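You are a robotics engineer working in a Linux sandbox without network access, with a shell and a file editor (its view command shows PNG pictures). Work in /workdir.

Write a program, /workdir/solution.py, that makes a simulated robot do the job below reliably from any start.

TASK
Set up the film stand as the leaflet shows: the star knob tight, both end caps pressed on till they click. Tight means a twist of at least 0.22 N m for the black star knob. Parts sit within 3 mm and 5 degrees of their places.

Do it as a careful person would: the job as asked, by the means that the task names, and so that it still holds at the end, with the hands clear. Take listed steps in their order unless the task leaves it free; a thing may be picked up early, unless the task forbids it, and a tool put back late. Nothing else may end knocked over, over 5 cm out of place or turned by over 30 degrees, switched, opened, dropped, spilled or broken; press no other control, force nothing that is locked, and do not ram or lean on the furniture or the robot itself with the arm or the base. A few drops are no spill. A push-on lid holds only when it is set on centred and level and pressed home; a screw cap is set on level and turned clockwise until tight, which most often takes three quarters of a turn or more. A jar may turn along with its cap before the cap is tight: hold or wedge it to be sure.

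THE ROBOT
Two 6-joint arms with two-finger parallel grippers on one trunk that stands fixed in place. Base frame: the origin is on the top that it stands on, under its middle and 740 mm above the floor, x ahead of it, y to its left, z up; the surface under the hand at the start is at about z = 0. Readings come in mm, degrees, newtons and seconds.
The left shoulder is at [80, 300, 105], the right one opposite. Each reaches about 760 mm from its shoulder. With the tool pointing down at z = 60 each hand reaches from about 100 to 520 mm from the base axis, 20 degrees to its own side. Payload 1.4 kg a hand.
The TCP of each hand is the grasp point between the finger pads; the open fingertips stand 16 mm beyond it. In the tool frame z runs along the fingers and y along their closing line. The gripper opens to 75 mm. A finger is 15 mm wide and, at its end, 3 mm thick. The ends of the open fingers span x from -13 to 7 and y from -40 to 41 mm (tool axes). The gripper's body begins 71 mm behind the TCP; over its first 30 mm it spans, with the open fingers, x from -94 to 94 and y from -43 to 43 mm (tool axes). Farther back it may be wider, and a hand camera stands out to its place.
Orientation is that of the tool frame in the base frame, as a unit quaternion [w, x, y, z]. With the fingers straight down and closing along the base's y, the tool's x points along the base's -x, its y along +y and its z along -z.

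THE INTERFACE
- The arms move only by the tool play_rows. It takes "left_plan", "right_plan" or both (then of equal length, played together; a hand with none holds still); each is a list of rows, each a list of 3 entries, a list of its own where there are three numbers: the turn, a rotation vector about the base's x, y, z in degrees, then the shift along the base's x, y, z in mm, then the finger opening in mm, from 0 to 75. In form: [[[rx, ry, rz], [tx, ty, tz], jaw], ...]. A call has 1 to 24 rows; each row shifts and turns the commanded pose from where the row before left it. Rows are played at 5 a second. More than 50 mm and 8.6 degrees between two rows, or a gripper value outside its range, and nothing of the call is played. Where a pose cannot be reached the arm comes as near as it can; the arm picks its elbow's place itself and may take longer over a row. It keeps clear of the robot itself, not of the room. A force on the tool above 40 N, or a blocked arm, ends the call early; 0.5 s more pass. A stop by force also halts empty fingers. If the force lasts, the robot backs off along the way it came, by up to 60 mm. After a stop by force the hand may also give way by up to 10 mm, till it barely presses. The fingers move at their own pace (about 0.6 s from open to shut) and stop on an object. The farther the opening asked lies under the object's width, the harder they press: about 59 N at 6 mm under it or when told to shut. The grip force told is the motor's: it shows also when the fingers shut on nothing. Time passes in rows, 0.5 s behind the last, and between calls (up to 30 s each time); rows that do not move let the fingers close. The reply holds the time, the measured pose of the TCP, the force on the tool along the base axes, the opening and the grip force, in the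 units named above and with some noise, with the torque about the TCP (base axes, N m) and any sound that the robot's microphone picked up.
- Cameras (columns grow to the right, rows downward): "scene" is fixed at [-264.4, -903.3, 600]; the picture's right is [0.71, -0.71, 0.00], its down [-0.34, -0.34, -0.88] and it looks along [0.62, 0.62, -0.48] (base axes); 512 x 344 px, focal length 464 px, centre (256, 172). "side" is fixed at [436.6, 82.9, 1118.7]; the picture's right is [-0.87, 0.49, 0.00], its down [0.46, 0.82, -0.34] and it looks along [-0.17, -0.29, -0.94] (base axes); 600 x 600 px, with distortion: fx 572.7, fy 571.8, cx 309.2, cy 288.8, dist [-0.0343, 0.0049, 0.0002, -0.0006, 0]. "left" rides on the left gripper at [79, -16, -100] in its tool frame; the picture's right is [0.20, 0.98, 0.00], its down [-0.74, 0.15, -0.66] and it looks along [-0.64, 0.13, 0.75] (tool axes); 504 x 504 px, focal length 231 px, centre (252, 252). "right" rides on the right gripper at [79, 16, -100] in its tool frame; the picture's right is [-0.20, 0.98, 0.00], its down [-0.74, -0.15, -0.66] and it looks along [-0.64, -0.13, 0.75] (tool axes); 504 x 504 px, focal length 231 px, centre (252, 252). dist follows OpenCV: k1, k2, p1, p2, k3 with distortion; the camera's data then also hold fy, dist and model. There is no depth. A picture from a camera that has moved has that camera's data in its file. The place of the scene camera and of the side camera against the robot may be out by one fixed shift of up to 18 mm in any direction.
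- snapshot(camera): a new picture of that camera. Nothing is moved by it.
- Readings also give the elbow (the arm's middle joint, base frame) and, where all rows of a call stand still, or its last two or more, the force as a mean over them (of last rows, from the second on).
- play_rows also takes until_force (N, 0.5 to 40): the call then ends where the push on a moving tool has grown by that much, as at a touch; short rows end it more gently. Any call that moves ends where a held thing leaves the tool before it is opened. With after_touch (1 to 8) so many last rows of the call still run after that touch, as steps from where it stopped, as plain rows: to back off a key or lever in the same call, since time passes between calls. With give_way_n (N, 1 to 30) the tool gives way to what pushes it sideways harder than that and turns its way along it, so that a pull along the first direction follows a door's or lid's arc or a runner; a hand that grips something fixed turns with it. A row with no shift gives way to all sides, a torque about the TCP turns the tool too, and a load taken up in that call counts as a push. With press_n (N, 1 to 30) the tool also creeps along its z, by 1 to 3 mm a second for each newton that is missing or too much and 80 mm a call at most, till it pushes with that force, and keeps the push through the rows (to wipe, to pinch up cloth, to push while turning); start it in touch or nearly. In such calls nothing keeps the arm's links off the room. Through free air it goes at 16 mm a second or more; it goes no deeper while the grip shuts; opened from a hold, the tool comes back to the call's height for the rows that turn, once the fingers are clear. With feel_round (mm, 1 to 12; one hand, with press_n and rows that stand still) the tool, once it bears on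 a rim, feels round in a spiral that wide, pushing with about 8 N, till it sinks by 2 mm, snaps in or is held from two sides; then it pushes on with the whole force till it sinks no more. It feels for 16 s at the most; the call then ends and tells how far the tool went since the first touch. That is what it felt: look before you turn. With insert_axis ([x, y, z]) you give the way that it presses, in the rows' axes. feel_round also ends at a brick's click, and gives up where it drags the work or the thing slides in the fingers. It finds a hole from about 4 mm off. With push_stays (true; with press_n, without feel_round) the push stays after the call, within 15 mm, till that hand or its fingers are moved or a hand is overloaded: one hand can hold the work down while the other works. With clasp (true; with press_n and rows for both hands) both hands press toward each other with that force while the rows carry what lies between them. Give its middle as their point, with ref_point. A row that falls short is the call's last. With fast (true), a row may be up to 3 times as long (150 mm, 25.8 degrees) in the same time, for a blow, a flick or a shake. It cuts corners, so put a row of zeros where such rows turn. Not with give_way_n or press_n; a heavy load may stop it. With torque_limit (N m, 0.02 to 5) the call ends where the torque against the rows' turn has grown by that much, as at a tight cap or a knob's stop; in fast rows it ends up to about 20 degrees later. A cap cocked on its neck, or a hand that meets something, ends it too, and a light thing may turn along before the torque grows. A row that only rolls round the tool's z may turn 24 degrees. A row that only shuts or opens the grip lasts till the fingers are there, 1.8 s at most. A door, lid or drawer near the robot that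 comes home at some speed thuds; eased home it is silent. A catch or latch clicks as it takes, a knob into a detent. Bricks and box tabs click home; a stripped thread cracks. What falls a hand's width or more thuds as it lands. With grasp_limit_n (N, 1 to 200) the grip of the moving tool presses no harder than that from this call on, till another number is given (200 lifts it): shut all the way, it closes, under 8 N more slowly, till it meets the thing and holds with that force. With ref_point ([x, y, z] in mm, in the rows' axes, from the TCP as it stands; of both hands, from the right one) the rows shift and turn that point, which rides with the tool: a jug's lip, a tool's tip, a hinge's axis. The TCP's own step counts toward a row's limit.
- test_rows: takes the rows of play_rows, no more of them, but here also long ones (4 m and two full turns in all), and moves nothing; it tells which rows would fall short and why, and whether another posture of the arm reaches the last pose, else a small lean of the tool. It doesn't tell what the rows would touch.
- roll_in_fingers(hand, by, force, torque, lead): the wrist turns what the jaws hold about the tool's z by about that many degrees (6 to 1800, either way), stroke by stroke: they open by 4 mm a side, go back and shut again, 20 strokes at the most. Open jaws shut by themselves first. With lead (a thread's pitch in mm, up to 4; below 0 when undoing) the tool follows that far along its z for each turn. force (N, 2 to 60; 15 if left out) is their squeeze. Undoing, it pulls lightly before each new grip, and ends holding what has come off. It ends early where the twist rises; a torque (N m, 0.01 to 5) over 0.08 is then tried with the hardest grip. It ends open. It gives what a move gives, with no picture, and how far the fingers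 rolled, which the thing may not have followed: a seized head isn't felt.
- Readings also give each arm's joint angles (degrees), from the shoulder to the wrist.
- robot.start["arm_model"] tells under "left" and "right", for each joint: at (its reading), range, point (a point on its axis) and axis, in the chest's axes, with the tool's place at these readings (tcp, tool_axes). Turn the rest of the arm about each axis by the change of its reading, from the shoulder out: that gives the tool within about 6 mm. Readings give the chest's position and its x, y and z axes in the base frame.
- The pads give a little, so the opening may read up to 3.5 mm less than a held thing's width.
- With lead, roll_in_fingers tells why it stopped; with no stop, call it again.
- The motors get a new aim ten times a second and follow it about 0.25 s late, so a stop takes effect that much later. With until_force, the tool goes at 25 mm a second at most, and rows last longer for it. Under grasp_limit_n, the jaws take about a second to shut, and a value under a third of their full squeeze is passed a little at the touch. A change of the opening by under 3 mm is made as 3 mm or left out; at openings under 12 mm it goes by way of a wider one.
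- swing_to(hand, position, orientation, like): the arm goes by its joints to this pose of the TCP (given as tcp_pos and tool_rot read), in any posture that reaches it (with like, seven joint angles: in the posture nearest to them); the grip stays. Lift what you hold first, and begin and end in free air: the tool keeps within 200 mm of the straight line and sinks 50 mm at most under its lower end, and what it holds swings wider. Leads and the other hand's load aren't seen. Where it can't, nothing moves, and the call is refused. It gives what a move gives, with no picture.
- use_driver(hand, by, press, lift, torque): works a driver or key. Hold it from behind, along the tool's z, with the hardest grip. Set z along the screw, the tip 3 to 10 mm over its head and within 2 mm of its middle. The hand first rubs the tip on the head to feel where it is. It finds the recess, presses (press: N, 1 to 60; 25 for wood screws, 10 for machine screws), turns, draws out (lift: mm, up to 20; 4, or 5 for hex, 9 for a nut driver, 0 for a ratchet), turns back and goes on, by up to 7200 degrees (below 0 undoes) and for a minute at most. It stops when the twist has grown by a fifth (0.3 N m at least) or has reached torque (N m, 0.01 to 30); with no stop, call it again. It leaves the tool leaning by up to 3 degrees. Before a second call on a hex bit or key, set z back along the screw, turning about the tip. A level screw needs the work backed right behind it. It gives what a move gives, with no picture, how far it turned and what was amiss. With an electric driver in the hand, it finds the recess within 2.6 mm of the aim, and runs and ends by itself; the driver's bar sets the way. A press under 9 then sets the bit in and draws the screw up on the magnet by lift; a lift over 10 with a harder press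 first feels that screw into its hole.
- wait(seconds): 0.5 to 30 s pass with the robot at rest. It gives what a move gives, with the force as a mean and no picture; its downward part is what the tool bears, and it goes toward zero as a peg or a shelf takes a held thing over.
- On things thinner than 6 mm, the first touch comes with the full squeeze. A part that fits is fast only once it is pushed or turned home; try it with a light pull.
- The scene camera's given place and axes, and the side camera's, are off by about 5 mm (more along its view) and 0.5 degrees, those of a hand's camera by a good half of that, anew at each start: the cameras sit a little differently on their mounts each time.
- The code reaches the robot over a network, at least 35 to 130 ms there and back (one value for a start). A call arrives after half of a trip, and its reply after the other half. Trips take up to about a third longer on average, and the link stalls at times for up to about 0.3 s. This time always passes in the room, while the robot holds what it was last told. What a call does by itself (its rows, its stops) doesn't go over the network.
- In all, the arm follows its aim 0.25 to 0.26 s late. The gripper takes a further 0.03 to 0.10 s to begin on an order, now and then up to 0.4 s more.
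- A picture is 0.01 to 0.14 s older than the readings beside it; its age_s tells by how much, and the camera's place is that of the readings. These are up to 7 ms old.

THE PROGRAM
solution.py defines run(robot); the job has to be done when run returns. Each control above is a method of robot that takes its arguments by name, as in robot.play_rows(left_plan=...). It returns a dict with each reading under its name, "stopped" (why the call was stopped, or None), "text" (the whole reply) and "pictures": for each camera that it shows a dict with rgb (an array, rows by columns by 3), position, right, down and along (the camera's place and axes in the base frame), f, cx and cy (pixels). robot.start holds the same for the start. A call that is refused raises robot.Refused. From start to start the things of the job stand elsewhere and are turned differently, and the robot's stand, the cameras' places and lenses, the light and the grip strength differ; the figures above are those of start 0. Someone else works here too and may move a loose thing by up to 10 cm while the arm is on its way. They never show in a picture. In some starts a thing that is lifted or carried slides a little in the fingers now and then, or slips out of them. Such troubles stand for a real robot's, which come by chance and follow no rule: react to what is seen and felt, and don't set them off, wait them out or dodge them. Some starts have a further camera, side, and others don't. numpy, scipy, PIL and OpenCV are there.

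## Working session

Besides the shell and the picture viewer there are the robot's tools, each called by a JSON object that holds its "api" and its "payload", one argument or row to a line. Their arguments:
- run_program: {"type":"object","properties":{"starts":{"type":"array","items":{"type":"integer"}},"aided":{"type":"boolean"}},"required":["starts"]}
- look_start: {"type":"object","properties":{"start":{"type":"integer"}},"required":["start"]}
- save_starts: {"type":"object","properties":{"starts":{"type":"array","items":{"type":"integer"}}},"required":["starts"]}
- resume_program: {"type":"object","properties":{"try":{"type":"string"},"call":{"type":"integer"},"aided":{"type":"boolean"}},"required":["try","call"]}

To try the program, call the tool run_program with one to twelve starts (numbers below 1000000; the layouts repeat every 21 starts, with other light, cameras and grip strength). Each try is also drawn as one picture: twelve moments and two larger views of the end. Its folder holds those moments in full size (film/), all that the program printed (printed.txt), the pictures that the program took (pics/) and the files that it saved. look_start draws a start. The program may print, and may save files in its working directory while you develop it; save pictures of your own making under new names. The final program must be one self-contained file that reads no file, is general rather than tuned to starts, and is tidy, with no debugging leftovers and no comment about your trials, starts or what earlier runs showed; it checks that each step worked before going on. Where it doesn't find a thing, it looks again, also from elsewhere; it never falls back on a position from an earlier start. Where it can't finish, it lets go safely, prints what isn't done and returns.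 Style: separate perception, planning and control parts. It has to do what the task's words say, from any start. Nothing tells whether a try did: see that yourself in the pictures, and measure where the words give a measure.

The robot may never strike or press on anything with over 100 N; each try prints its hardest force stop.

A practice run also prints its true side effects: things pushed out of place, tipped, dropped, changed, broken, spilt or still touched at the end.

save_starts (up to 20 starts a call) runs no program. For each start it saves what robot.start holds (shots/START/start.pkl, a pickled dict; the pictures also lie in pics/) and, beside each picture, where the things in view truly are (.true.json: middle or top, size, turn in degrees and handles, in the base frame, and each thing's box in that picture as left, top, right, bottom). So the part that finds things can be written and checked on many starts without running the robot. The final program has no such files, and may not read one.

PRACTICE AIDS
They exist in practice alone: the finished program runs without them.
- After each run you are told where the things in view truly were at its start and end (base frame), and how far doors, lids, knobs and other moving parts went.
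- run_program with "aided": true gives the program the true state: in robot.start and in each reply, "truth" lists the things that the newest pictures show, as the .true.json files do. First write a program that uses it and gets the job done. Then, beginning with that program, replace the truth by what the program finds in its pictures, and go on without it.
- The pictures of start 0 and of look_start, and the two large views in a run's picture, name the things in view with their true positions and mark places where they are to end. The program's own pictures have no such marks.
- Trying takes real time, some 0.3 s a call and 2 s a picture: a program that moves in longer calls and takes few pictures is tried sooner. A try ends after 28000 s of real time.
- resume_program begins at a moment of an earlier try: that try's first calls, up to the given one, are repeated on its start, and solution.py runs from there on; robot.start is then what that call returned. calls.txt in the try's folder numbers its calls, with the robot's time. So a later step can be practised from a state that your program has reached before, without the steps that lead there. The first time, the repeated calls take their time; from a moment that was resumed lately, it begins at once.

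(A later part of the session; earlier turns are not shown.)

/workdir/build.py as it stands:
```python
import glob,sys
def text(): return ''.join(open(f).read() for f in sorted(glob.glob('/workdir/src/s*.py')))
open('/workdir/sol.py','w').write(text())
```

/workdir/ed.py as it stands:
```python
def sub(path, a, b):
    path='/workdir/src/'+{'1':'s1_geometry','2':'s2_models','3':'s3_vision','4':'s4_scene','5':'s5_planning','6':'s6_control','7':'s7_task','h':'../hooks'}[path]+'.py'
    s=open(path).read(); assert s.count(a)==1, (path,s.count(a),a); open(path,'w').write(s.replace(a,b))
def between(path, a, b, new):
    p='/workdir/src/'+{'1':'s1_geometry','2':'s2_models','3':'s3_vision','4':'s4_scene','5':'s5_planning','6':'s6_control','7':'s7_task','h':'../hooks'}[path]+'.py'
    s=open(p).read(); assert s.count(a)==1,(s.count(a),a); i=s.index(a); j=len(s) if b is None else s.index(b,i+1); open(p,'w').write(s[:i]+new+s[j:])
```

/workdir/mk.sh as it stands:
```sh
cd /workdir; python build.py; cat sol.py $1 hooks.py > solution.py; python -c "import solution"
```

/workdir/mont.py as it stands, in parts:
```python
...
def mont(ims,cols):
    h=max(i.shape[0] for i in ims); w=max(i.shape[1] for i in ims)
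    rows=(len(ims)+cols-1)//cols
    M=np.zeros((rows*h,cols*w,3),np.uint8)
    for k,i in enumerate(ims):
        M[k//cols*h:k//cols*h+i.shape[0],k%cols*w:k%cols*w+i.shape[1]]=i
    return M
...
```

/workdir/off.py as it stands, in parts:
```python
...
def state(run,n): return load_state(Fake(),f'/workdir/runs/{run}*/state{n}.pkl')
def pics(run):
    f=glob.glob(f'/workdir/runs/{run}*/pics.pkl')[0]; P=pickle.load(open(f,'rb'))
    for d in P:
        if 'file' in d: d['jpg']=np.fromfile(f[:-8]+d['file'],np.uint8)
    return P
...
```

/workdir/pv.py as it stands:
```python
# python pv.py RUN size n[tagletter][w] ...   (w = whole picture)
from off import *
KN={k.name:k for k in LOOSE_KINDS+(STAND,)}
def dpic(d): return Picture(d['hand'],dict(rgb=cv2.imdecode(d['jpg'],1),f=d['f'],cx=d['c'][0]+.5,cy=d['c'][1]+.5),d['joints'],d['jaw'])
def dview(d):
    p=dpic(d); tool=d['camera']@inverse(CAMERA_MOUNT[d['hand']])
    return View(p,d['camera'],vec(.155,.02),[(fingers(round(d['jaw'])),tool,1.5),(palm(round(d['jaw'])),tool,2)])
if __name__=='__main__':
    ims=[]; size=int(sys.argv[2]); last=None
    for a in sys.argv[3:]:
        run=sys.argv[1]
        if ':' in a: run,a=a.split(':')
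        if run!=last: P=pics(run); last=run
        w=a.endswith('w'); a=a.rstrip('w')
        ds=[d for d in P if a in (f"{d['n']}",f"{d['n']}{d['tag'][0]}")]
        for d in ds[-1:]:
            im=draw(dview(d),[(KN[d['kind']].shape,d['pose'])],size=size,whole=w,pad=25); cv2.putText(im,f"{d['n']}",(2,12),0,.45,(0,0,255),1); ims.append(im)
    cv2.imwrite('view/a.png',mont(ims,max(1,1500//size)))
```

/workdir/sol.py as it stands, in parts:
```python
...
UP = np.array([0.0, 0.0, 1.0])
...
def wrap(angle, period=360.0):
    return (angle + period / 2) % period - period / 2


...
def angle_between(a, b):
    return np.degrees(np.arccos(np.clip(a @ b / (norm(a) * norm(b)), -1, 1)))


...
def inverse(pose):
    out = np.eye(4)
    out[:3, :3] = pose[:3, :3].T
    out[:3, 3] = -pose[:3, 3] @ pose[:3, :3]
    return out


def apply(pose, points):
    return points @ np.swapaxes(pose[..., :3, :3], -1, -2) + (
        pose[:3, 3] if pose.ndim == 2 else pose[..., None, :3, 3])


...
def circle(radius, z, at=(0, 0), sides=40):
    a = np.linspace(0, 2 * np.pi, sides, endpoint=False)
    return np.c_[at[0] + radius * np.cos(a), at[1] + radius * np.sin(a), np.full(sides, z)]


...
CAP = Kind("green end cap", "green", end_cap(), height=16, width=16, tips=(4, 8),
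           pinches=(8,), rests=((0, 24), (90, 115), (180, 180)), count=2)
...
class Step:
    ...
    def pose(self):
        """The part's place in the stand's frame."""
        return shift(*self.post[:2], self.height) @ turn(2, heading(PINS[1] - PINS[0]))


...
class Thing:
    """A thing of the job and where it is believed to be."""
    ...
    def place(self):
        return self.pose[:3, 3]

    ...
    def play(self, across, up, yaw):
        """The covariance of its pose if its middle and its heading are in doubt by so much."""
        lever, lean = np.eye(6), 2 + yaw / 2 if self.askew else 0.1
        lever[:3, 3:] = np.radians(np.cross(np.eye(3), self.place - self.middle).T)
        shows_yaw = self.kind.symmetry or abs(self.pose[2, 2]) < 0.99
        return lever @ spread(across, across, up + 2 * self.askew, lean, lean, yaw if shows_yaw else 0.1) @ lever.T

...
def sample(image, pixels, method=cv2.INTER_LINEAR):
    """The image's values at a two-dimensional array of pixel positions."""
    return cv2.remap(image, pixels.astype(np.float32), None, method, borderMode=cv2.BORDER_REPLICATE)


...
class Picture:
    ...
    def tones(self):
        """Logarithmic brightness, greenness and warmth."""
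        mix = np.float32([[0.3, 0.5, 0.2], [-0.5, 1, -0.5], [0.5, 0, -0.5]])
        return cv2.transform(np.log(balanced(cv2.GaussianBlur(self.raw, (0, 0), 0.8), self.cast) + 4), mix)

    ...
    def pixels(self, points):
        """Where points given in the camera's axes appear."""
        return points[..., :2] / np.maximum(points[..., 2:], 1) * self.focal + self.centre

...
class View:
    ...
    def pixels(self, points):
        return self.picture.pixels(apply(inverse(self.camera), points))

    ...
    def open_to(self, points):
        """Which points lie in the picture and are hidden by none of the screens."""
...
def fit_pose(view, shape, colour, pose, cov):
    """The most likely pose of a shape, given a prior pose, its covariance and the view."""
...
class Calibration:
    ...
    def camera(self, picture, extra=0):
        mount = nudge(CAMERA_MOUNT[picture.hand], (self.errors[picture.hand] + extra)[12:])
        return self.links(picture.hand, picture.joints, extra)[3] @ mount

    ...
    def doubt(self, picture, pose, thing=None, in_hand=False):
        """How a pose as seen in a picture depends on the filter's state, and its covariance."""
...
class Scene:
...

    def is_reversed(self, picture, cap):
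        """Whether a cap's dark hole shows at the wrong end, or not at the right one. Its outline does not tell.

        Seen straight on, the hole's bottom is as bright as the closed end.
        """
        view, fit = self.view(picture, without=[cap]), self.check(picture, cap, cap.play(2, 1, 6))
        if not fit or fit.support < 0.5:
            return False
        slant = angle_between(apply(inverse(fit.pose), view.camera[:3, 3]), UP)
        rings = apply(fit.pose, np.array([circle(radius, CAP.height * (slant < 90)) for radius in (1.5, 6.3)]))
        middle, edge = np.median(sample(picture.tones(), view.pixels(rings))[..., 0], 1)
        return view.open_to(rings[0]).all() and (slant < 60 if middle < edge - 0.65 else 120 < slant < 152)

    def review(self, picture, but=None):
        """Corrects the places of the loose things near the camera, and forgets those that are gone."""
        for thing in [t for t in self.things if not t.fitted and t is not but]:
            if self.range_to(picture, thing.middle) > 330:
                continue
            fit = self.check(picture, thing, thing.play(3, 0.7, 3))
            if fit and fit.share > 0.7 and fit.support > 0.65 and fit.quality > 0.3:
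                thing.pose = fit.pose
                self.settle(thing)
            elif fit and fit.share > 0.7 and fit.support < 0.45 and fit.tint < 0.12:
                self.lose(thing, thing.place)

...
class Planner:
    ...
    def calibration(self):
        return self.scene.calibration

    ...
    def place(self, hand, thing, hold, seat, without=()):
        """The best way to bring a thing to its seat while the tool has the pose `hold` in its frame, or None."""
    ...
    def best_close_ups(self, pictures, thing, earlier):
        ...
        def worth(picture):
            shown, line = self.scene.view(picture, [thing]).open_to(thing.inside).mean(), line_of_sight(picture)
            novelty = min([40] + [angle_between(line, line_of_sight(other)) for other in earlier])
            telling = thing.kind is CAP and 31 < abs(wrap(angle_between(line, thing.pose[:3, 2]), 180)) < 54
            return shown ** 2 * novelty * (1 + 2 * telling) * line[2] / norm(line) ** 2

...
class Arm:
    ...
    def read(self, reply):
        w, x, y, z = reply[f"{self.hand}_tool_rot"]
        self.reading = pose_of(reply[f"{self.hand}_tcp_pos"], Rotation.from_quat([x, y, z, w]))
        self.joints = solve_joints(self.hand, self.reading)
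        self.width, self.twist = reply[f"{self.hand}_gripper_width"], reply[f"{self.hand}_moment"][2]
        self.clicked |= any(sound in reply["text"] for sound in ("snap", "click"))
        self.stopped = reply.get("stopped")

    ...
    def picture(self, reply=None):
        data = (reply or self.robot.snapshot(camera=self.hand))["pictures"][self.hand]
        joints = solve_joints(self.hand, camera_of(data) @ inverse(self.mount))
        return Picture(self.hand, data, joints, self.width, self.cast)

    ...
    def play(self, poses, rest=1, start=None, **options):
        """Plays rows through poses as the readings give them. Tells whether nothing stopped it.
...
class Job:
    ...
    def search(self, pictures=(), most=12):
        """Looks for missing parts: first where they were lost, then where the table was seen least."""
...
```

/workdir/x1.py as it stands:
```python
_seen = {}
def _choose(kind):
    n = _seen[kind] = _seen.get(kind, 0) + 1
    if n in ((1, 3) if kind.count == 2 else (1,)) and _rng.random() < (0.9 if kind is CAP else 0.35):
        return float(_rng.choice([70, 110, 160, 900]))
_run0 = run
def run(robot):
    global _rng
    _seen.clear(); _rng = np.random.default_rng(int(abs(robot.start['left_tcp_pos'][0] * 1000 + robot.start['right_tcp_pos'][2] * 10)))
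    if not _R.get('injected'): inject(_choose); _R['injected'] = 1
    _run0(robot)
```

```bash
cd /workdir; cat > e85.py <<'EOF'
from ed import *
between('4','    def is_reversed(self, picture, cap):','    def review(', '''    def is_reversed(self, picture, cap):
        """Whether a cap's dark hole shows at the wrong end, or not at the right one. Its outline does not tell.

        The hole can't be seen from the side, and seen straight on, its bottom is as bright as the closed end.
        """
        view = self.view(picture, without=[cap])
        open_end_near = (view.camera[:3, 3] - cap.middle) @ cap.pose[:3, 2] < 0
        trial = Thing(CAP, cap.pose if open_end_near else cap.reversed)
        cov = trial.play(2, 1, 6) + self.calibration.doubt(picture, trial.pose)[1]
        fit = fit_pose(view, CAP.shape, CAP.colour, trial.pose, cov)
        rings = apply(fit.pose, np.array([circle(radius, 0) for radius in (1.5, 6.3)]))
        if fit.support < 0.5 or not view.open_to(rings[0]).all():
            return False
        middle, edge = np.median(sample(picture.tones(), view.pixels(rings))[..., 0], 1)
        slant = angle_between(apply(inverse(fit.pose), view.camera[:3, 3]), -UP)
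        return middle > edge - 0.4 and 24 < slant < 70 if open_end_near else middle < edge - 0.55

''')
sub('5','31 < abs(wrap(angle_between(line, thing.pose[:3, 2]), 180)) < 54','30 < abs(wrap(angle_between(line, thing.pose[:3, 2]), 180)) < 64')
EOF
python e85.py; cat > t84.py <<'EOF'
from pv import *
import re
_F=open('/dev/null','w')
R=[]
for s in (709,65,69,602,705,706,710,703):
    run=f'064_start{s}'
    n=int(re.search(r"\[(\d+) \d+s\] STATE cap",open(f'runs/{run}/log.txt').read())[1])
    J,_=state(run,n); S=J.scene; S.things=[t for t in S.things if t.kind is not CAP]
    for d in pics(run):
        if d['tag']!='cap': continue
        p=dpic(d); true=Thing(CAP,d['pose']); view=S.view(p)
        slant=angle_between(apply(inverse(true.pose),view.camera[:3,3])-8*UP,UP)
        R.append((slant,S.is_reversed(p,true),S.is_reversed(p,Thing(CAP,true.reversed))))
R=np.array(R,float)
for lo in range(0,180,10):
    m=(R[:,0]>=lo)&(R[:,0]<lo+10); print(lo,m.sum(),'false',R[m,1].sum(),'caught',R[m,2].sum())
# upright caps in the natural runs
bad=tot=0
for run in sorted(glob.glob('runs/06[01]_*')+glob.glob('runs/05[78]_*')):
    run=run[5:]
    m=re.search(r"\[(\d+) \d+s\] STATE fitted tie",open(f'runs/{run}/log.txt').read())
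    if not m: continue
    J,_=state(run,int(m[1])); S=J.scene; S.things=[t for t in S.things if t.kind is not CAP]
    for d in pics(run):
        if d['tag']=='obs' and d['kind']==CAP.name and d['n']>int(m[1]) and d['pose'][2,2]>.99:
            tot+=1
            if S.is_reversed(dpic(d),Thing(CAP,d['pose'])): bad+=1; print(run,d['n'])
print(bad,tot)
EOF
python t84.py
```

```text
0 0 false 0.0 caught 0.0
10 4 false 0.0 caught 0.0
20 42 false 0.0 caught 27.0
30 25 false 0.0 caught 25.0
40 11 false 0.0 caught 11.0
50 20 false 0.0 caught 20.0
60 39 false 0.0 caught 31.0
70 36 false 0.0 caught 0.0
80 24 false 0.0 caught 0.0
90 32 false 0.0 caught 0.0
100 22 false 0.0 caught 8.0
110 26 false 0.0 caught 25.0
120 10 false 0.0 caught 9.0
130 9 false 0.0 caught 9.0
140 19 false 0.0 caught 19.0
150 28 false 0.0 caught 28.0
160 3 false 0.0 caught 2.0
170 0 false 0.0 caught 0.0
058_start412 486
1 182
```

```bash
cd /workdir; python pv.py 058_start412 400 484o 486o 488o >/dev/null; grep -n "SETBACK\|^\[48[0-9] \|^\[49[0-4] " runs/058_start412/log.txt | cut -c1-150 | grep -v STATE
```

```text
296:[451 786s] SETBACK the green end cap slipped out of the fingers
318:[481 858s] look left [-51.   6. 114.  42.  -3.  90.]
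319:[484 867s] look left [-65.  23.  88.  70.  -0. -96.]
320:[484 867s] parts 12 [] | green end cap [246. -25.   8.] a0 q0.97  | again
322:[484 867s] PLAN green end cap [245.96 -25.47   0.  ] left tilt 8 cost 2.3 lift 21/21 back 0 skew 0 from 0deg/tool 8
323:[486 873s] obs green end cap s0.97 sh1.00 [248.  -25.8  -1.3] [248.  -25.8  -1.3]
324:[486 873s] SETBACK the green end cap lies the other way round
325:[487 876s]    l 4 [ 0.4  0.5 40. ] {'until_force': 15} [253.6, -22.7, 108.0] F [0.3, 0.1, -0.8] M [-0.05, -0.03, -0.01] w 33.0 []
327:[487 876s] PLAN green end cap [247.99 -25.79  14.73] right tilt 43 cost 6.0 lift 30/30 back 0 skew 0.0 from 180deg/tool 22 PARK [256.23  16.3   13
328:[490 907s] obs green end cap s0.98 sh1.00 [246.  -25.4  14.4] [246.  -25.5  14.4]
329:[492 908s] obs green end cap s0.78 sh1.00 [245.7 -25.   14. ] [245.9 -25.4  14. ]
330:[493 910s]    r 5 [  0.8   1.4 -19.7] {'until_force': 12} [248.1, -32.9, 18.0] F [0.8, 2.6, 4.1] M [0.04, 0.1, -0.04] w 32.8 []
331:[494 912s] grip 15.0
```

View /workdir/view/a.png

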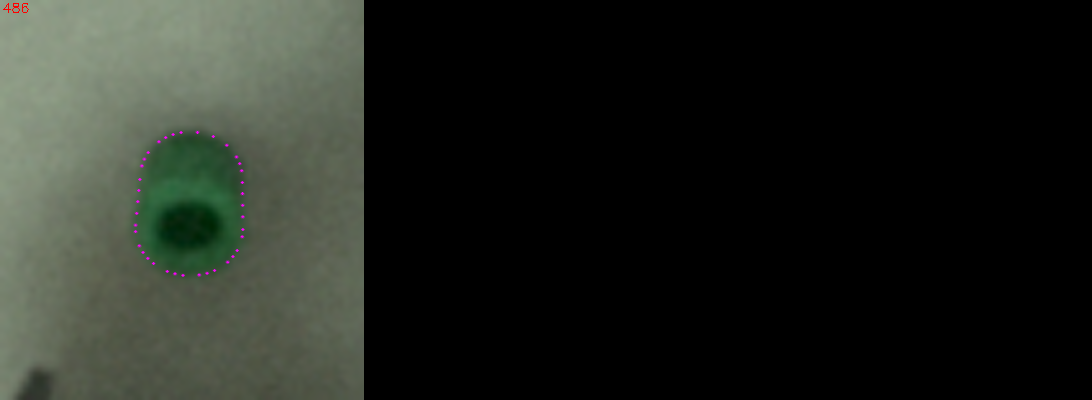

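```bash
cd /workdir; bash mk.sh x1.py
```

```text
(no output)
```

{"api": "run_program", "payload": {
  "starts": [720,721,722,723,724,725,726,727,728,729],
  "aided": true
}}

```text
start 720: the program ran to its end; ended at 398 s after 200 calls; force stops 0; side effects: none; picture: runs/067_start720/film.png
truly, at the start (base frame, mm): cork brake disc middle [486.0, -20.0, 5.0], turned -46.0 degrees; red core plug middle [301.0, 41.0, 15.0], turned -20.0 degrees; black film roll middle [461.0, -267.0, 30.0], turned -61.0 degrees; yellow core plug middle [249.0, -268.0, 15.0], turned -162.0 degrees; steel pressure ring middle [325.0, 150.0, 5.0], turned 171.0 degrees; white guide roller middle [429.0, -571.0, 38.0], turned -52.0 degrees; white guide roller middle [233.0, -487.0, 38.0], turned 95.0 degrees; tie bar middle [283.0, -412.0, 5.0], turned 108.0 degrees; black star knob middle [310.0, -661.0, 12.0], turned 87.0 degrees; green end cap middle [182.0, -303.0, 8.0], turned 134.0 degrees; green end cap middle [148.0, -496.0, 8.0], turned 47.0 degrees; roller holder middle [420.0, -485.0, 20.0], turned -90.0 degrees; leaflet middle [633.0, -295.0, 133.0], turned -87.0 degrees
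truly, at the end (base frame, mm): cork brake disc middle [370.0, -199.0, 17.0], turned -47.0 degrees; red core plug middle [369.0, -200.0, 37.0], turned -48.0 degrees; black film roll middle [369.0, -199.0, 62.0], turned 14.0 degrees; yellow core plug middle [120.0, -248.0, 20.0], turned 150.0 degrees; steel pressure ring middle [325.0, 150.0, 5.0], turned 171.0 degrees; white guide roller middle [429.0, -571.0, 38.0], turned -52.0 degrees; white guide roller middle [233.0, -487.0, 38.0], turned 95.0 degrees; tie bar middle [283.0, -412.0, 5.0], turned 108.0 degrees; black star knob middle [310.0, -661.0, 12.0], turned 87.0 degrees; green end cap middle [182.0, -303.0, 8.0], turned 134.0 degrees; green end cap middle [148.0, -496.0, 8.0], turned 47.0 degrees; roller holder middle [420.0, -485.0, 20.0], turned -90.0 degrees; leaflet middle [633.0, -295.0, 133.0], turned -87.0 degrees
Setback: the red core plug slipped out of the fingers.
Setback: the yellow core plug slipped out of the fingers.
Can't finish: the yellow core plug was not found. Not fitted: yellow core plug, steel pressure ring, black star knob, white guide roller, white guide roller, tie bar, green end cap, green end cap.

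start 721: the program ran to its end; ended at 1152 s after 579 calls; force stops 0; side effects: none; picture: runs/067_start721/film.png
truly, at the start (base frame, mm): cork brake disc middle [154.0, 244.0, 5.0], turned 149.0 degrees; red core plug middle [567.0, 380.0, 15.0], turned 168.0 degrees; black film roll middle [236.0, 386.0, 30.0], turned 152.0 degrees; yellow core plug middle [348.0, 461.0, 15.0], turned -113.0 degrees; steel pressure ring middle [515.0, 200.0, 5.0], turned -170.0 degrees; white guide roller middle [139.0, -53.0, 38.0], turned -176.0 degrees; white guide roller middle [134.0, 37.0, 38.0], turned 150.0 degrees; tie bar middle [159.0, 125.0, 5.0], turned 128.0 degrees; black star knob middle [206.0, -175.0, 12.0], turned 138.0 degrees; green end cap middle [305.0, 323.0, 8.0], turned 86.0 degrees; green end cap middle [263.0, 241.0, 8.0], turned 103.0 degrees; leaflet middle [503.0, -37.0, 133.0], turned -130.0 degrees; roller holder middle [237.0, -4.0, 20.0], turned -135.0 degrees
truly, at the end (base frame, mm): cork brake disc middle [403.0, 234.0, 17.0], turned -138.0 degrees; red core plug middle [402.0, 233.0, 37.0], turned 126.0 degrees; black film roll middle [402.0, 233.0, 62.0], turned 162.0 degrees; yellow core plug middle [403.0, 233.0, 87.0], turned -152.0 degrees; steel pressure ring middle [402.0, 233.0, 107.0], turned 138.0 degrees; white guide roller middle [326.0, 128.0, 50.0], turned -130.0 degrees; white guide roller middle [329.0, 187.0, 50.0], turned -178.0 degrees; tie bar middle [327.0, 158.0, 92.0], turned 87.0 degrees; black star knob middle [403.0, 233.0, 124.0], turned 133.0 degrees; green end cap middle [329.0, 187.0, 106.0], turned 62.0 degrees; green end cap middle [325.0, 127.0, 106.0], turned 112.0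 degrees; roller holder middle [237.0, -4.0, 20.0], turned -135.0 degrees; leaflet middle [503.0, -37.0, 133.0], turned -130.0 degrees
Setback: the red core plug is not where it was.
Setback: the black film roll slipped out of the fingers.
Setback: the yellow core plug slipped out of the fingers.
Setback: the white guide roller slipped out of the fingers.
Setback: the tie bar slipped out of the fingers.
Setback: the green end cap slipped out of the fingers.
Setback: the green end cap slipped out of the fingers.

start 722: the program ran to its end; ended at 573 s after 271 calls; force stops 0; side effects: none; picture: runs/067_start722/film.png
truly, at the start (base frame, mm): cork brake disc middle [497.0, 212.0, 5.0], turned -64.0 degrees; red core plug middle [551.0, 451.0, 15.0], turned -34.0 degrees; black film roll middle [269.0, 306.0, 30.0], turned 176.0 degrees; yellow core plug middle [469.0, 383.0, 15.0], turned -2.0 degrees; steel pressure ring middle [711.0, 321.0, 5.0], turned -166.0 degrees; white guide roller middle [264.0, -35.0, 38.0], turned -113.0 degrees; white guide roller middle [157.0, 218.0, 38.0], turned -58.0 degrees; tie bar middle [68.0, 141.0, 5.0], turned 152.0 degrees; black star knob middle [-2.0, -165.0, 12.0], turned 23.0 degrees; green end cap middle [222.0, 202.0, 8.0], turned -63.0 degrees; green end cap middle [120.0, 25.0, 8.0], turned -82.0 degrees; roller holder middle [166.0, -74.0, 20.0], turned -135.0 degrees; leaflet middle [488.0, -42.0, 133.0], turned -142.0 degrees
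truly, at the end (base frame, mm): cork brake disc middle [332.0, 163.0, 17.0], turned -83.0 degrees; red core plug middle [332.0, 163.0, 37.0], turned -88.0 degrees; black film roll middle [332.0, 163.0, 62.0], turned 124.0 degrees; yellow core plug middle [332.0, 164.0, 87.0], turned -48.0 degrees; steel pressure ring middle [332.0, 163.0, 107.0], turned 143.0 degrees; white guide roller middle [264.0, -35.0, 38.0], turned -113.0 degrees; white guide roller middle [157.0, 218.0, 38.0], turned -58.0 degrees; tie bar middle [68.0, 141.0, 5.0], turned 152.0 degrees; black star knob middle [-80.0, -52.0, 12.0], turned -142.0 degrees; green end cap middle [222.0, 202.0, 8.0], turned -63.0 degrees; green end cap middle [120.0, 25.0, 8.0], turned -82.0 degrees; roller holder middle [166.0, -74.0, 20.0], turned -135.0 degrees
Setback: the cork brake disc slipped out of the fingers.
Setback: the red core plug slipped out of the fingers.
Setback: the black star knob slipped out of the fingers.
Setback: the black star knob is not where it was.
Setback: the right arm has no free way.
Setback: the right arm has no free way.
Setback: the right arm has no free way.
Setback: the right arm has no free way.
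Setback: the right arm has no free way.
Setback: the right arm has no free way.
Setback: the right arm has no free way.
Setback: the right arm has no free way.
Setback: the right arm has no free way.
Setback: the right arm has no free way.
Setback: the right arm has no free way.
Setback: the right arm has no free way.
Setback: the right arm has no free way.
Setback: the right arm has no free way.
Setback: the right arm has no free way.
Setback: the right arm has no free way.
Setback: the right arm has no free way.
Setback: the right arm has no free way.
Can't finish: the black star knob could not be fitted. Not fitted: black star knob, white guide roller, white guide roller, tie bar, green end cap, green end cap.
Setback: the right arm has no free way.
Setback: the right arm has no free way.
Setback: the right arm has no free way.
Setback: the right arm has no free way.

start 723: the program ran to its end; ended at 978 s after 520 calls; force stops 0; side effects: none; picture: runs/067_start723/film.png
truly, at the start (base frame, mm): cork brake disc middle [307.0, 352.0, 5.0], turned -75.0 degrees; red core plug middle [533.0, 378.0, 15.0], turned 163.0 degrees; black film roll middle [189.0, 223.0, 30.0], turned -35.0 degrees; yellow core plug middle [653.0, 429.0, 15.0], turned 151.0 degrees; steel pressure ring middle [388.0, 308.0, 5.0], turned 59.0 degrees; white guide roller middle [221.0, 81.0, 38.0], turned -36.0 degrees; white guide roller middle [61.0, 171.0, 48.0], turned 85.0 degrees; tie bar middle [30.0, 143.0, 5.0], turned -135.0 degrees; black star knob middle [84.0, -78.0, 12.0], turned 113.0 degrees; green end cap middle [178.0, 34.0, 8.0], turned -158.0 degrees; green end cap middle [238.0, -130.0, 8.0], turned 179.0 degrees; roller holder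 middle [202.0, -39.0, 20.0], turned -135.0 degrees; leaflet middle [527.0, -28.0, 133.0], turned -134.0 degrees
truly, at the end (base frame, mm): cork brake disc middle [367.0, 198.0, 17.0], turned -130.0 degrees; red core plug middle [367.0, 198.0, 37.0], turned 136.0 degrees; black film roll middle [367.0, 198.0, 62.0], turned -63.0 degrees; yellow core plug middle [367.0, 198.0, 87.0], turned -180.0 degrees; steel pressure ring middle [367.0, 198.0, 107.0], turned 7.0 degrees; white guide roller middle [290.0, 92.0, 50.0], turned -25.0 degrees; white guide roller middle [293.0, 152.0, 50.0], turned 112.0 degrees; tie bar middle [291.0, 122.0, 92.0], turned -93.0 degrees; black star knob middle [368.0, 198.0, 124.0], turned 133.0 degrees; green end cap middle [293.0, 152.0, 106.0], turned -140.0 degrees; green end cap middle [290.0, 92.0, 106.0], turned -164.0 degrees; roller holder middle [202.0, -39.0, 20.0], turned -135.0 degrees; leaflet middle [527.0, -28.0, 133.0], turned -134.0 degrees
Setback: the cork brake disc is not where it was.
Setback: the white guide roller slipped out of the fingers.
Setback: the green end cap slipped out of the fingers.
Setback: the green end cap slipped out of the fingers.

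start 724: the program ran to its end; ended at 1128 s after 582 calls; force stops 0; side effects: none; picture: runs/067_start724/film.png
truly, at the start (base frame, mm): cork brake disc middle [234.0, -355.0, 5.0], turned -84.0 degrees; red core plug middle [106.0, 68.0, 15.0], turned -79.0 degrees; black film roll middle [279.0, -7.0, 30.0], turned 137.0 degrees; yellow core plug middle [82.0, -82.0, 15.0], turned 162.0 degrees; steel pressure ring middle [371.0, 68.0, 5.0], turned 123.0 degrees; white guide roller middle [257.0, -227.0, 11.0], turned -45.0 degrees; white guide roller middle [639.0, -408.0, 38.0], turned 73.0 degrees; tie bar middle [460.0, -433.0, 5.0], turned -159.0 degrees; black star knob middle [531.0, -468.0, 12.0], turned -38.0 degrees; green end cap middle [386.0, -406.0, 8.0], turned -13.0 degrees; green end cap middle [527.0, -376.0, 8.0], turned 124.0 degrees; roller holder middle [569.0, -329.0, 20.0], turned -45.0 degrees; leaflet middle [616.0, -106.0, 133.0], turned -41.0 degrees
truly, at the end (base frame, mm): cork brake disc middle [332.0, -162.0, 17.0], turned -9.0 degrees; red core plug middle [332.0, -163.0, 37.0], turned -135.0 degrees; black film roll middle [331.0, -163.0, 62.0], turned 110.0 degrees; yellow core plug middle [332.0, -162.0, 87.0], turned 179.0 degrees; steel pressure ring middle [332.0, -162.0, 107.0], turned 101.0 degrees; white guide roller middle [439.0, -241.0, 50.0], turned -116.0 degrees; white guide roller middle [378.0, -237.0, 50.0], turned 104.0 degrees; tie bar middle [409.0, -239.0, 92.0], turned 177.0 degrees; black star knob middle [332.0, -163.0, 124.0], turned 55.0 degrees; green end cap middle [378.0, -237.0, 106.0], turned 18.0 degrees; green end cap middle [438.0, -240.0, 106.0],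 turned -63.0 degrees; roller holder middle [569.0, -329.0, 20.0], turned -45.0 degrees
Setback: the red core plug slipped out of the fingers.
Setback: the steel pressure ring slipped out of the fingers.
Setback: the green end cap slipped out of the fingers.
Setback: the green end cap slipped out of the fingers.
Setback: the right arm fell short.

start 725: the program ran to its end; ended at 1021 s after 545 calls; force stops 0; side effects: none; picture: runs/067_start725/film.png
truly, at the start (base frame, mm): cork brake disc middle [318.0, 544.0, 5.0], turned 53.0 degrees; red core plug middle [196.0, 286.0, 15.0], turned -39.0 degrees; black film roll middle [488.0, 206.0, 30.0], turned 71.0 degrees; yellow core plug middle [505.0, 428.0, 15.0], turned -92.0 degrees; steel pressure ring middle [478.0, 355.0, 5.0], turned -102.0 degrees; white guide roller middle [368.0, 84.0, 38.0], turned -19.0 degrees; white guide roller middle [204.0, 89.0, 38.0], turned -64.0 degrees; tie bar middle [189.0, 110.0, 5.0], turned 21.0 degrees; black star knob middle [454.0, -112.0, 12.0], turned -44.0 degrees; green end cap middle [297.0, 292.0, 8.0], turned -57.0 degrees; green end cap middle [337.0, -107.0, 8.0], turned 31.0 degrees; leaflet middle [658.0, 209.0, 133.0], turned -91.0 degrees; roller holder middle [420.0, 15.0, 20.0], turned -90.0 degrees
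truly, at the end (base frame, mm): cork brake disc middle [370.0, 300.0, 17.0], turned 4.0 degrees; red core plug middle [371.0, 300.0, 37.0], turned -81.0 degrees; black film roll middle [370.0, 300.0, 62.0], turned 80.0 degrees; yellow core plug middle [370.0, 300.0, 87.0], turned -111.0 degrees; steel pressure ring middle [371.0, 300.0, 107.0], turned -78.0 degrees; white guide roller middle [350.0, 215.0, 50.0], turned -33.0 degrees; white guide roller middle [390.0, 169.0, 50.0], turned -26.0 degrees; tie bar middle [370.0, 192.0, 92.0], turned -48.0 degrees; black star knob middle [370.0, 300.0, 124.0], turned 1.0 degrees; green end cap middle [350.0, 215.0, 106.0], turned -89.0 degrees; green end cap middle [390.0, 170.0, 106.0], turned -35.0 degrees; roller holder middle [420.0, 15.0, 20.0], turned -90.0 degrees
Setback: the cork brake disc slipped out of the fingers.
Setback: the red core plug slipped out of the fingers.
Setback: the black star knob slipped out of the fingers.
Setback: the white guide roller slipped out of the fingers.
Setback: the green end cap is not where it was.
Setback: the green end cap slipped out of the fingers.
Setback: the green end cap slipped out of the fingers.

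start 726: the program ran to its end; ended at 7099 s after 2624 calls; force stops 0; side effects: none; picture: runs/067_start726/film.png
truly, at the start (base frame, mm): cork brake disc middle [496.0, 259.0, 5.0], turned 18.0 degrees; red core plug middle [304.0, 263.0, 15.0], turned 29.0 degrees; black film roll middle [516.0, 453.0, 30.0], turned 21.0 degrees; yellow core plug middle [520.0, 126.0, 15.0], turned 78.0 degrees; steel pressure ring middle [365.0, 400.0, 5.0], turned -62.0 degrees; white guide roller middle [237.0, -84.0, 50.0], turned 148.0 degrees; white guide roller middle [387.0, 39.0, 38.0], turned 32.0 degrees; tie bar middle [181.0, 239.0, 5.0], turned -159.0 degrees; black star knob middle [347.0, -225.0, 12.0], turned -49.0 degrees; green end cap middle [217.0, 51.0, 8.0], turned 42.0 degrees; green end cap middle [137.0, 33.0, 8.0], turned -146.0 degrees; roller holder middle [216.0, -72.0, 20.0], turned -136.0 degrees; leaflet middle [585.0, -51.0, 133.0], turned -134.0 degrees
truly, at the end (base frame, mm): cork brake disc middle [403.0, 163.0, 17.0], turned 5.0 degrees; red core plug middle [402.0, 162.0, 37.0], turned 25.0 degrees; black film roll middle [402.0, 162.0, 62.0], turned -37.0 degrees; yellow core plug middle [403.0, 163.0, 87.0], turned 50.0 degrees; steel pressure ring middle [404.0, 163.0, 107.0], turned -100.0 degrees; white guide roller middle [325.0, 57.0, 50.0], turned 155.0 degrees; white guide roller middle [329.0, 117.0, 50.0], turned 40.0 degrees; tie bar middle [327.0, 86.0, 92.0], turned 87.0 degrees; black star knob middle [403.0, 163.0, 124.0], turned -122.0 degrees; green end cap middle [329.0, 117.0, 106.0], turned 66.0 degrees; green end cap middle [325.0, 57.0, 106.0], turned -139.0 degrees; roller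 holder middle [216.0, -72.0, 20.0], turned -136.0 degrees
Setback: the red core plug slipped out of the fingers.
Setback: the black film roll slipped out of the fingers.
Setback: the green end cap slipped out of the fingers.
Setback: the green end cap slipped out of the fingers.
Setback: the green end cap gets no nearer to its place.
Setback: the green end cap gets no nearer to its place.
Setback: the green end cap gets no nearer to its place.
Setback: the green end cap gets no nearer to its place.
Setback: the green end cap gets no nearer to its place.
Setback: the green end cap gets no nearer to its place.
Setback: the green end cap gets no nearer to its place.
Setback: the green end cap gets no nearer to its place.
Setback: the green end cap gets no nearer to its place.
Setback: the green end cap gets no nearer to its place.
Setback: the green end cap gets no nearer to its place.
Setback: the green end cap gets no nearer to its place.
Setback: the green end cap gets no nearer to its place.
Setback: the green end cap gets no nearer to its place.
Setback: the green end cap slipped out of the fingers.

start 727: the program ran to its end; ended at 1201 s after 628 calls; force stops 0; side effects: none; picture: runs/067_start727/film.png
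truly, at the start (base frame, mm): cork brake disc middle [227.0, 266.0, 5.0], turned 145.0 degrees; red core plug middle [330.0, 409.0, 15.0], turned -174.0 degrees; black film roll middle [352.0, 547.0, 30.0], turned 76.0 degrees; yellow core plug middle [234.0, 474.0, 15.0], turned 76.0 degrees; steel pressure ring middle [454.0, 564.0, 5.0], turned -147.0 degrees; white guide roller middle [350.0, -160.0, 38.0], turned 111.0 degrees; white guide roller middle [363.0, 10.0, 11.0], turned 109.0 degrees; tie bar middle [480.0, -89.0, 5.0], turned -9.0 degrees; black star knob middle [221.0, 141.0, 12.0], turned -62.0 degrees; green end cap middle [281.0, 141.0, 8.0], turned 96.0 degrees; green end cap middle [326.0, -43.0, 8.0], turned -72.0 degrees; roller holder middle [427.0, 33.0, 20.0], turned -72.0 degrees
truly, at the end (base frame, mm): cork brake disc middle [370.0, 300.0, 17.0], turned 134.0 degrees; red core plug middle [369.0, 301.0, 37.0], turned 110.0 degrees; black film roll middle [370.0, 301.0, 62.0], turned 37.0 degrees; yellow core plug middle [370.0, 300.0, 87.0], turned 27.0 degrees; steel pressure ring middle [370.0, 299.0, 107.0], turned 175.0 degrees; white guide roller middle [351.0, 215.0, 50.0], turned 147.0 degrees; white guide roller middle [391.0, 170.0, 50.0], turned -124.0 degrees; tie bar middle [370.0, 192.0, 92.0], turned -48.0 degrees; black star knob middle [370.0, 300.0, 124.0], turned -32.0 degrees; green end cap middle [350.0, 215.0, 106.0], turned 98.0 degrees; green end cap middle [390.0, 170.0, 106.0], turned 62.0 degrees; leaflet middle [605.0, 282.0, 133.0], turned -94.0 degrees; roller holder middle [427.0, 33.0, 20.0], turned -72.0 degrees
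Setback: the red core plug slipped out of the fingers.
Setback: the steel pressure ring slipped out of the fingers.
Setback: the tie bar is not where it was.
Setback: the tie bar slipped out of the fingers.
Setback: the tie bar slipped out of the fingers.
Setback: the green end cap slipped out of the fingers.
Setback: the green end cap slipped out of the fingers.
Setback: the green end cap is not where it was.
Setback: the green end cap is not where it was.
Setback: the green end cap is not where it was.
Setback: the green end cap is not where it was.
Setback: the green end cap is not where it was.

start 728: the program ran to its end; ended at 1535 s after 782 calls; force stops 0; side effects: none; picture: runs/067_start728/film.png
truly, at the start (base frame, mm): cork brake disc middle [442.0, 46.0, 5.0], turned 152.0 degrees; red core plug middle [429.0, 146.0, 15.0], turned 39.0 degrees; black film roll middle [231.0, 114.0, 30.0], turned 87.0 degrees; yellow core plug middle [146.0, -104.0, 15.0], turned -95.0 degrees; steel pressure ring middle [284.0, -95.0, 5.0], turned -143.0 degrees; white guide roller middle [458.0, -163.0, 38.0], turned 3.0 degrees; white guide roller middle [376.0, -312.0, 50.0], turned 154.0 degrees; tie bar middle [522.0, -667.0, 5.0], turned 80.0 degrees; black star knob middle [393.0, -595.0, 12.0], turned 19.0 degrees; green end cap middle [390.0, -101.0, 8.0], turned 38.0 degrees; green end cap middle [244.0, -446.0, 8.0], turned -37.0 degrees; roller holder middle [420.0, -485.0, 20.0], turned -90.0 degrees
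truly, at the end (base frame, mm): cork brake disc middle [370.0, -201.0, 17.0], turned 117.0 degrees; red core plug middle [370.0, -200.0, 37.0], turned -4.0 degrees; black film roll middle [370.0, -200.0, 62.0], turned -34.0 degrees; yellow core plug middle [370.0, -201.0, 87.0], turned -134.0 degrees; steel pressure ring middle [370.0, -201.0, 107.0], turned -174.0 degrees; white guide roller middle [350.0, -286.0, 50.0], turned -34.0 degrees; white guide roller middle [391.0, -330.0, 50.0], turned -147.0 degrees; tie bar middle [370.0, -307.0, 92.0], turned 131.0 degrees; black star knob middle [370.0, -200.0, 124.0], turned 104.0 degrees; green end cap middle [390.0, -330.0, 106.0], turned -75.0 degrees; green end cap middle [350.0, -285.0, 106.0], turned -1.0 degrees; roller holder middle [420.0, -485.0, 20.0], turned -90.0 degrees; leaflet middle [622.0, -282.0, 133.0], turned -92.0 degrees
Setback: the cork brake disc slipped out of the fingers.
Setback: the red core plug slipped out of the fingers.
Setback: the black film roll slipped out of the fingers.
Setback: the steel pressure ring slipped out of the fingers.
Setback: the green end cap slipped out of the fingers.
Setback: the green end cap slipped out of the fingers.
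Setback: the green end cap slipped out of the fingers.
Setback: the green end cap lies the other way round.
Setback: the green end cap lies the other way round.
Setback: the green end cap lies the other way round.
Setback: the green end cap slipped out of the fingers.

start 729: the program ran to its end; ended at 1573 s after 720 calls; force stops 0; side effects: none; picture: runs/067_start729/film.png
truly, at the start (base frame, mm): cork brake disc middle [322.0, 265.0, 5.0], turned 102.0 degrees; red core plug middle [535.0, 234.0, 15.0], turned 157.0 degrees; black film roll middle [587.0, 314.0, 30.0], turned -175.0 degrees; yellow core plug middle [241.0, 365.0, 15.0], turned -54.0 degrees; steel pressure ring middle [646.0, 420.0, 5.0], turned 8.0 degrees; white guide roller middle [132.0, -103.0, 38.0], turned 8.0 degrees; white guide roller middle [91.0, -50.0, 38.0], turned 30.0 degrees; tie bar middle [360.0, -19.0, 5.0], turned 30.0 degrees; black star knob middle [314.0, -189.0, 12.0], turned 99.0 degrees; green end cap middle [431.0, 36.0, 8.0], turned -139.0 degrees; green end cap middle [176.0, -178.0, 8.0], turned 137.0 degrees; roller holder middle [237.0, -74.0, 20.0], turned -135.0 degrees; leaflet middle [553.0, -40.0, 133.0], turned -132.0 degrees
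truly, at the end (base frame, mm): cork brake disc middle [403.0, 163.0, 17.0], turned 87.0 degrees; red core plug middle [403.0, 162.0, 37.0], turned 76.0 degrees; black film roll middle [403.0, 162.0, 62.0], turned 171.0 degrees; yellow core plug middle [403.0, 163.0, 87.0], turned 123.0 degrees; steel pressure ring middle [404.0, 163.0, 107.0], turned -22.0 degrees; white guide roller middle [329.0, 116.0, 50.0], turned 54.0 degrees; white guide roller middle [325.0, 57.0, 50.0], turned 67.0 degrees; tie bar middle [328.0, 86.0, 92.0], turned -93.0 degrees; black star knob middle [403.0, 163.0, 124.0], turned 132.0 degrees; green end cap middle [325.0, 57.0, 106.0], turned 50.0 degrees; green end cap middle [329.0, 117.0, 106.0], turned 178.0 degrees; roller holder middle [237.0, -74.0, 20.0], turned -135.0 degrees
Setback: the cork brake disc slipped out of the fingers.
Setback: the cork brake disc slipped out of the fingers.
Setback: the red core plug slipped out of the fingers.
Setback: the yellow core plug slipped out of the fingers.
Setback: the tie bar slipped out of the fingers.
Setback: the green end cap slipped out of the fingers.
Setback: the fingers did not get the green end cap.
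Setback: the green end cap slipped out of the fingers.
Setback: the green end cap slipped out of the fingers.
```

```bash
cd /workdir; grep "PLAN\|SETBACK\|parts\|DROP" runs/067_start726/log.txt | cut -c1-175 | awk '/cap/' | sed -n 6,34p; echo; tail -1 runs/067_start72*/log.txt | grep real
```

```text
[428 763s] PLAN green end cap [217.95  51.72   0.  ] left tilt 8 cost 2.4 lift 21/21 back 0 skew 0 from 0deg/tool 8
[450 792s] PLAN green end cap [118.08  71.54  15.9 ] right tilt 48 cost 8.0 lift 30/30 back 0 skew 0.0 from 180deg/tool 30 PARK [384.56 -25.61  10.64] at 102deg
[470 841s] parts 12 [] | green end cap [386. -25.   8.] a90 q0.97 TRUE [384.0, -24.0, 8.0] a90 | again
[470 841s] PLAN green end cap [380.44 -30.39   7.68] left tilt 44 cost 7.7 lift 30/30 back 0 skew 0.0 from 90deg/tool 22 PARK [ 310.99 -223.1     2.97] at 24deg
[491 895s] parts 12 [] | green end cap [ 313. -212.    8.] a0 q0.99 TRUE [312.0, -213.0, 8.0] a0 | again
[491 895s] PLAN green end cap [ 313.43 -211.84    0.  ] right tilt 16 cost 2.7 lift 21/21 back 0 skew 0 from 0deg/tool 16
[499 907s] DROP green end cap [348. -54. 162.]
[501 913s] SETBACK the green end cap slipped out of the fingers
[505 921s] parts 12 [] | green end cap [393. -88.   8.] a180 q0.93 TRUE [391.0, -90.0, 8.0] a180
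[511 942s] parts 12 [] | green end cap [394. -90.   8.] a180 q0.96 TRUE [391.0, -90.0, 8.0] a180 | again
[511 942s] PLAN green end cap [393.61 -90.3   15.9 ] right tilt 36 cost 11.9 lift 30/30 back 0 skew 0.0 from 180deg/tool 42 PARK [ 371.   -267.75   10.64] at 102deg
[531 1000s] parts 12 [] | green end cap [ 362. -257.    8.] a90 q0.96 TRUE [361.0, -258.0, 8.0] a90 | again
[531 1000s] PLAN green end cap [ 357.06 -251.24    7.68] right tilt 18 cost 5.4 lift 30/30 back 0 skew 0.0 from 90deg/tool 18 PARK [ 311.87 -247.78    7.68] at 90deg
[551 1066s] parts 12 [] | green end cap [ 312. -237.    8.] a90 q0.84 TRUE [311.0, -237.0, 8.0] a90 | again
[551 1066s] PLAN green end cap [ 311.61 -245.12    7.68] right tilt 48 cost 7.8 lift 30/30 back 0 skew 0.0 from 90deg/tool 30 PARK [ 370.21 -261.65    1.52] at 12deg
[570 1105s] parts 12 [] | green end cap [ 367. -259.    8.] a180 q0.96 TRUE [365.0, -259.0, 8.0] a180 | again
[570 1105s] PLAN green end cap [ 367.1  -259.22   15.9 ] right tilt 48 cost 7.8 lift 30/30 back 0 skew 0.0 from 180deg/tool 30 PARK [ 371.   -267.75   10.64] at 102deg
[588 1142s] parts 12 [] | green end cap [ 366. -258.    8.] a90 q0.95 TRUE [365.0, -257.0, 8.0] a90 | again
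[588 1142s] PLAN green end cap [ 358.56 -258.94    7.68] right tilt 30 cost 3.7 lift 30/30 back 0 skew 0.0 from 90deg/tool 30 PARK [ 311.87 -247.78    7.68] at 90deg
[606 1195s] parts 12 [] | green end cap [ 309. -240.    8.] a90 q0.97 TRUE [308.0, -240.0, 8.0] a90 | again
[606 1195s] PLAN green end cap [ 301.12 -242.39    7.68] right tilt 18 cost 2.4 lift 30/30 back 0 skew 0.0 from 90deg/tool 18 PARK [ 311.87 -247.78    7.68] at 90deg
[624 1245s] parts 12 [] | green end cap [ 310. -240.    8.] a90 q0.96 TRUE [309.0, -240.0, 8.0] a90 | again
[624 1245s] PLAN green end cap [ 302.27 -242.6     7.68] right tilt 18 cost 2.4 lift 30/30 back 0 skew 0.0 from 90deg/tool 18 PARK [ 311.87 -247.78    7.68] at 90deg
[642 1293s] parts 12 [] | green end cap [ 308. -243.    8.] a90 q0.95 TRUE [308.0, -242.0, 8.0] a90 | again
[642 1293s] PLAN green end cap [ 300.54 -244.49    7.68] right tilt 18 cost 2.4 lift 30/30 back 0 skew 0.0 from 90deg/tool 18 PARK [ 311.87 -247.78    7.68] at 90deg
[660 1339s] parts 12 [] | green end cap [ 310. -240.    8.] a90 q0.97 TRUE [309.0, -239.0, 8.0] a90 | again
[660 1339s] SETBACK the green end cap gets no nearer to its place
[661 1343s] PLAN green end cap [ 301.94 -241.49    7.68] right tilt 18 cost 2.4 lift 30/30 back 0 skew 0.0 from 90deg/tool 18 PARK [ 311.87 -247.78    7.68] at 90deg
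[679 1392s] parts 12 [] | green end cap [ 311. -239.    8.] a90 q0.97 TRUE [310.0, -239.0, 8.0] a90 | again
tail: option used in invalid context -- 1
```

```bash
cd /workdir; grep -v "STATE\|obs\|review" runs/067_start722/log.txt | cut -c1-175 | awk '/DROP black star/{f=1} f' | head -50
```

```text
(no output)
```

```bash
cd /workdir; cat > t83.py <<'EOF'
from pv import *
_F=open('/dev/null','w')
run=sys.argv[1]; ims=[]
P=pics(run); J,_=state(run,int(sys.argv[2])); S=J.scene; S.things=[t for t in S.things if t.kind is not CAP or t.fitted]
for d in P:
    if d['tag'] in('found','obs') and d['kind']==CAP.name and int(sys.argv[3])<=d['n']<=int(sys.argv[4]):
        p=dpic(d); t=Thing(CAP,d['pose']); v=S.view(p)
        sl=angle_between(v.camera[:3,3]-t.middle,t.pose[:3,2])
        c=v.pixels(t.middle[None])[0]
        im=cv2.resize((255*(cv2.getRectSubPix(p.raw,(50,50),tuple(map(float,c)))[...,::-1]/255.)**.7).astype(np.uint8),(150,150),interpolation=cv2.INTER_CUBIC)
        e=(v.pixels(t.place[None])[0]-c+25)*3; cv2.circle(im,tuple(e.astype(int).tolist()),3,(255,0,255),-1)
        cv2.putText(im,f"{d['n']}{d['tag'][0]} {sl:.0f} {int(S.is_reversed(p,t))}{int(S.is_reversed(p,Thing(CAP,t.reversed)))}",(2,14),0,.5,(0,0,255),1); ims.append(im)
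cv2.imwrite('view/a.png',mont(ims,9))
EOF
python t83.py 067_start726 511 511 606; grep -v "STATE\|obs\|review" runs/067_start722/log.txt | cut -c1-175 | awk '/SETBACK the black star knob slipped/{f=1} f' | head -44
```

```text
[225 385s] SETBACK the black star knob slipped out of the fingers
[225 385s] LOSE black star knob [ -45.74 -141.81  159.14]
[227 387s] ODD r 3 [ 0.5 -0.1 18. ] {'until_force': 15} [-36.9, -144.6, 178.0] F [0.6, -0.6, -1.2] M [0.01, -0.01, 0.0] w 14.9 ['right hand out of reach, approached as far as 
[230 395s] look left [-90.  20.  60.  71.   0. -59.]
[230 395s] parts 12 [] | black star knob [ -80. -437.   22.] a90 q0.65 TRUE [-80.0, -52.0, 12.0] a0
[233 407s] look right [-125.  -14.  123.   71.    1.   49.]
[235 411s] look right [-145.  -12.  122.   69.   -0.  -52.]
[235 411s] LOSE black star knob [ -69.44 -443.32   21.79]
[235 411s] parts 11 ['black star knob'] | again
[238 422s] look right [  91.  -25.   88.   86.   -1. -108.]
[238 422s] parts 12 [] | black star knob [-80. -52.  12.] a0 q0.65 TRUE [-80.0, -52.0, 12.0] a0
[241 436s] look right [129. -18. 126.  52.  -2.  89.]
[243 438s] look right [128. -28. 145.  23.  -4.  52.]
[243 438s] parts 12 [] | black star knob [-83. -50.  12.] a0 q0.71 TRUE [-80.0, -52.0, 12.0] a0 | again
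[243 438s] PLAN black star knob [-83.33 -50.28   0.  ] right tilt 43 cost 14.5 lift 30/30 back 0 skew 0 from 0deg/tool 43 PARK [450. 120.   0.] at 0deg
[245 473s] LOSE black star knob [-83.33 -50.28   0.  ]
[245 473s] SETBACK the black star knob is not where it was
[246 476s]    r 4 [ 1.2 -0.1 39.9] {'until_force': 15} [-83.2, -60.0, 125.7] F [-0.5, 0.2, -1.2] M [-0.03, 0.06, 0.01] w 58.8 []
[246 476s] SETBACK the right arm has no free way
[247 483s] ODD r 4 [ 1.2 -0.1 40. ] {'until_force': 15} [-82.6, -60.1, 149.7] F [-0.1, 0.3, -1.5] M [-0.02, 0.02, 0.02] w 58.8 ["right hand out of reach, approached as far as 
[247 483s] SETBACK the right arm has no free way
[248 487s] ODD r 3 [ 0.6 -0.1 18. ] {'until_force': 15} [-82.7, -59.9, 149.9] F [0.0, 0.0, -1.3] M [-0.02, 0.06, 0.02] w 58.8 ["right hand out of reach, approached as far as t
[248 487s] SETBACK the right arm has no free way
[249 492s] ODD r 3 [ 0.6 -0.1 18. ] {'until_force': 15} [-82.7, -59.9, 150.1] F [0.4, -0.2, 0.1] M [-0.03, -0.03, 0.03] w 58.8 ["right hand out of reach, approached as far as 
[249 492s] SETBACK the right arm has no free way
[250 496s] ODD r 3 [ 0.6 -0.1 18. ] {'until_force': 15} [-82.7, -59.8, 150.2] F [0.6, -0.3, -0.4] M [-0.03, 0.02, 0.0] w 58.8 ["right hand out of reach, approached as far as t
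[250 496s] SETBACK the right arm has no free way
[251 501s] ODD r 3 [ 0.5 -0.1 16. ] {'until_force': 15} [-82.8, -59.9, 150.3] F [0.3, -0.3, -0.5] M [-0.03, 0.06, 0.02] w 58.8 ["right hand out of reach, approached as far as 
[251 501s] SETBACK the right arm has no free way
[252 505s] ODD r 3 [ 0.6 -0.1 18. ] {'until_force': 15} [-82.7, -59.9, 150.4] F [-0.6, -0.1, -0.8] M [-0.02, 0.0, 0.01] w 58.8 ["right hand out of reach, approached as far as 
[252 505s] SETBACK the right arm has no free way
[253 510s] ODD r 3 [ 0.6 -0.1 18. ] {'until_force': 15} [-82.7, -59.9, 150.5] F [-0.6, 0.2, -0.6] M [0.0, 0.05, 0.02] w 58.8 ["right hand out of reach, approached as far as th
[253 510s] SETBACK the right arm has no free way
[254 515s] ODD r 3 [ 0.6 -0.1 18. ] {'until_force': 15} [-82.7, -59.9, 150.5] F [-0.3, 0.3, -0.5] M [-0.01, 0.02, -0.01] w 58.8 ["right hand out of reach, approached as far as
[254 515s] SETBACK the right arm has no free way
[255 519s] ODD r 3 [ 0.6 -0.1 18. ] {'until_force': 15} [-82.7, -59.8, 150.5] F [-0.5, 0.0, -0.3] M [0.0, 0.03, 0.0] w 58.8 ["right hand out of reach, approached as far as the
[255 519s] SETBACK the right arm has no free way
[256 523s] ODD r 3 [ 0.6 -0.1 18. ] {'until_force': 15} [-82.7, -59.8, 150.6] F [-0.1, -0.8, -0.8] M [0.0, 0.03, -0.02] w 58.8 ["right hand out of reach, approached as far as 
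[256 523s] SETBACK the right arm has no free way
[257 528s] ODD r 3 [ 0.6 -0.1 18. ] {'until_force': 15} [-82.6, -59.8, 150.6] F [-0.8, 1.0, -0.3] M [-0.02, 0.03, -0.01] w 58.8 ["right hand out of reach, approached as far as
[257 528s] SETBACK the right arm has no free way
[258 532s] ODD r 3 [ 0.6 -0.1 18. ] {'until_force': 15} [-82.6, -59.8, 150.6] F [0.8, -0.2, -0.1] M [0.0, 0.05, -0.03] w 58.8 ["right hand out of reach, approached as far as t
[258 532s] SETBACK the right arm has no free way
[259 536s] ODD r 3 [ 0.6 -0.1 18. ] {'until_force': 15} [-82.6, -59.8, 150.6] F [0.7, 0.4, -0.5] M [-0.03, 0.0, -0.01] w 58.8 ["right hand out of reach, approached as far as t
```

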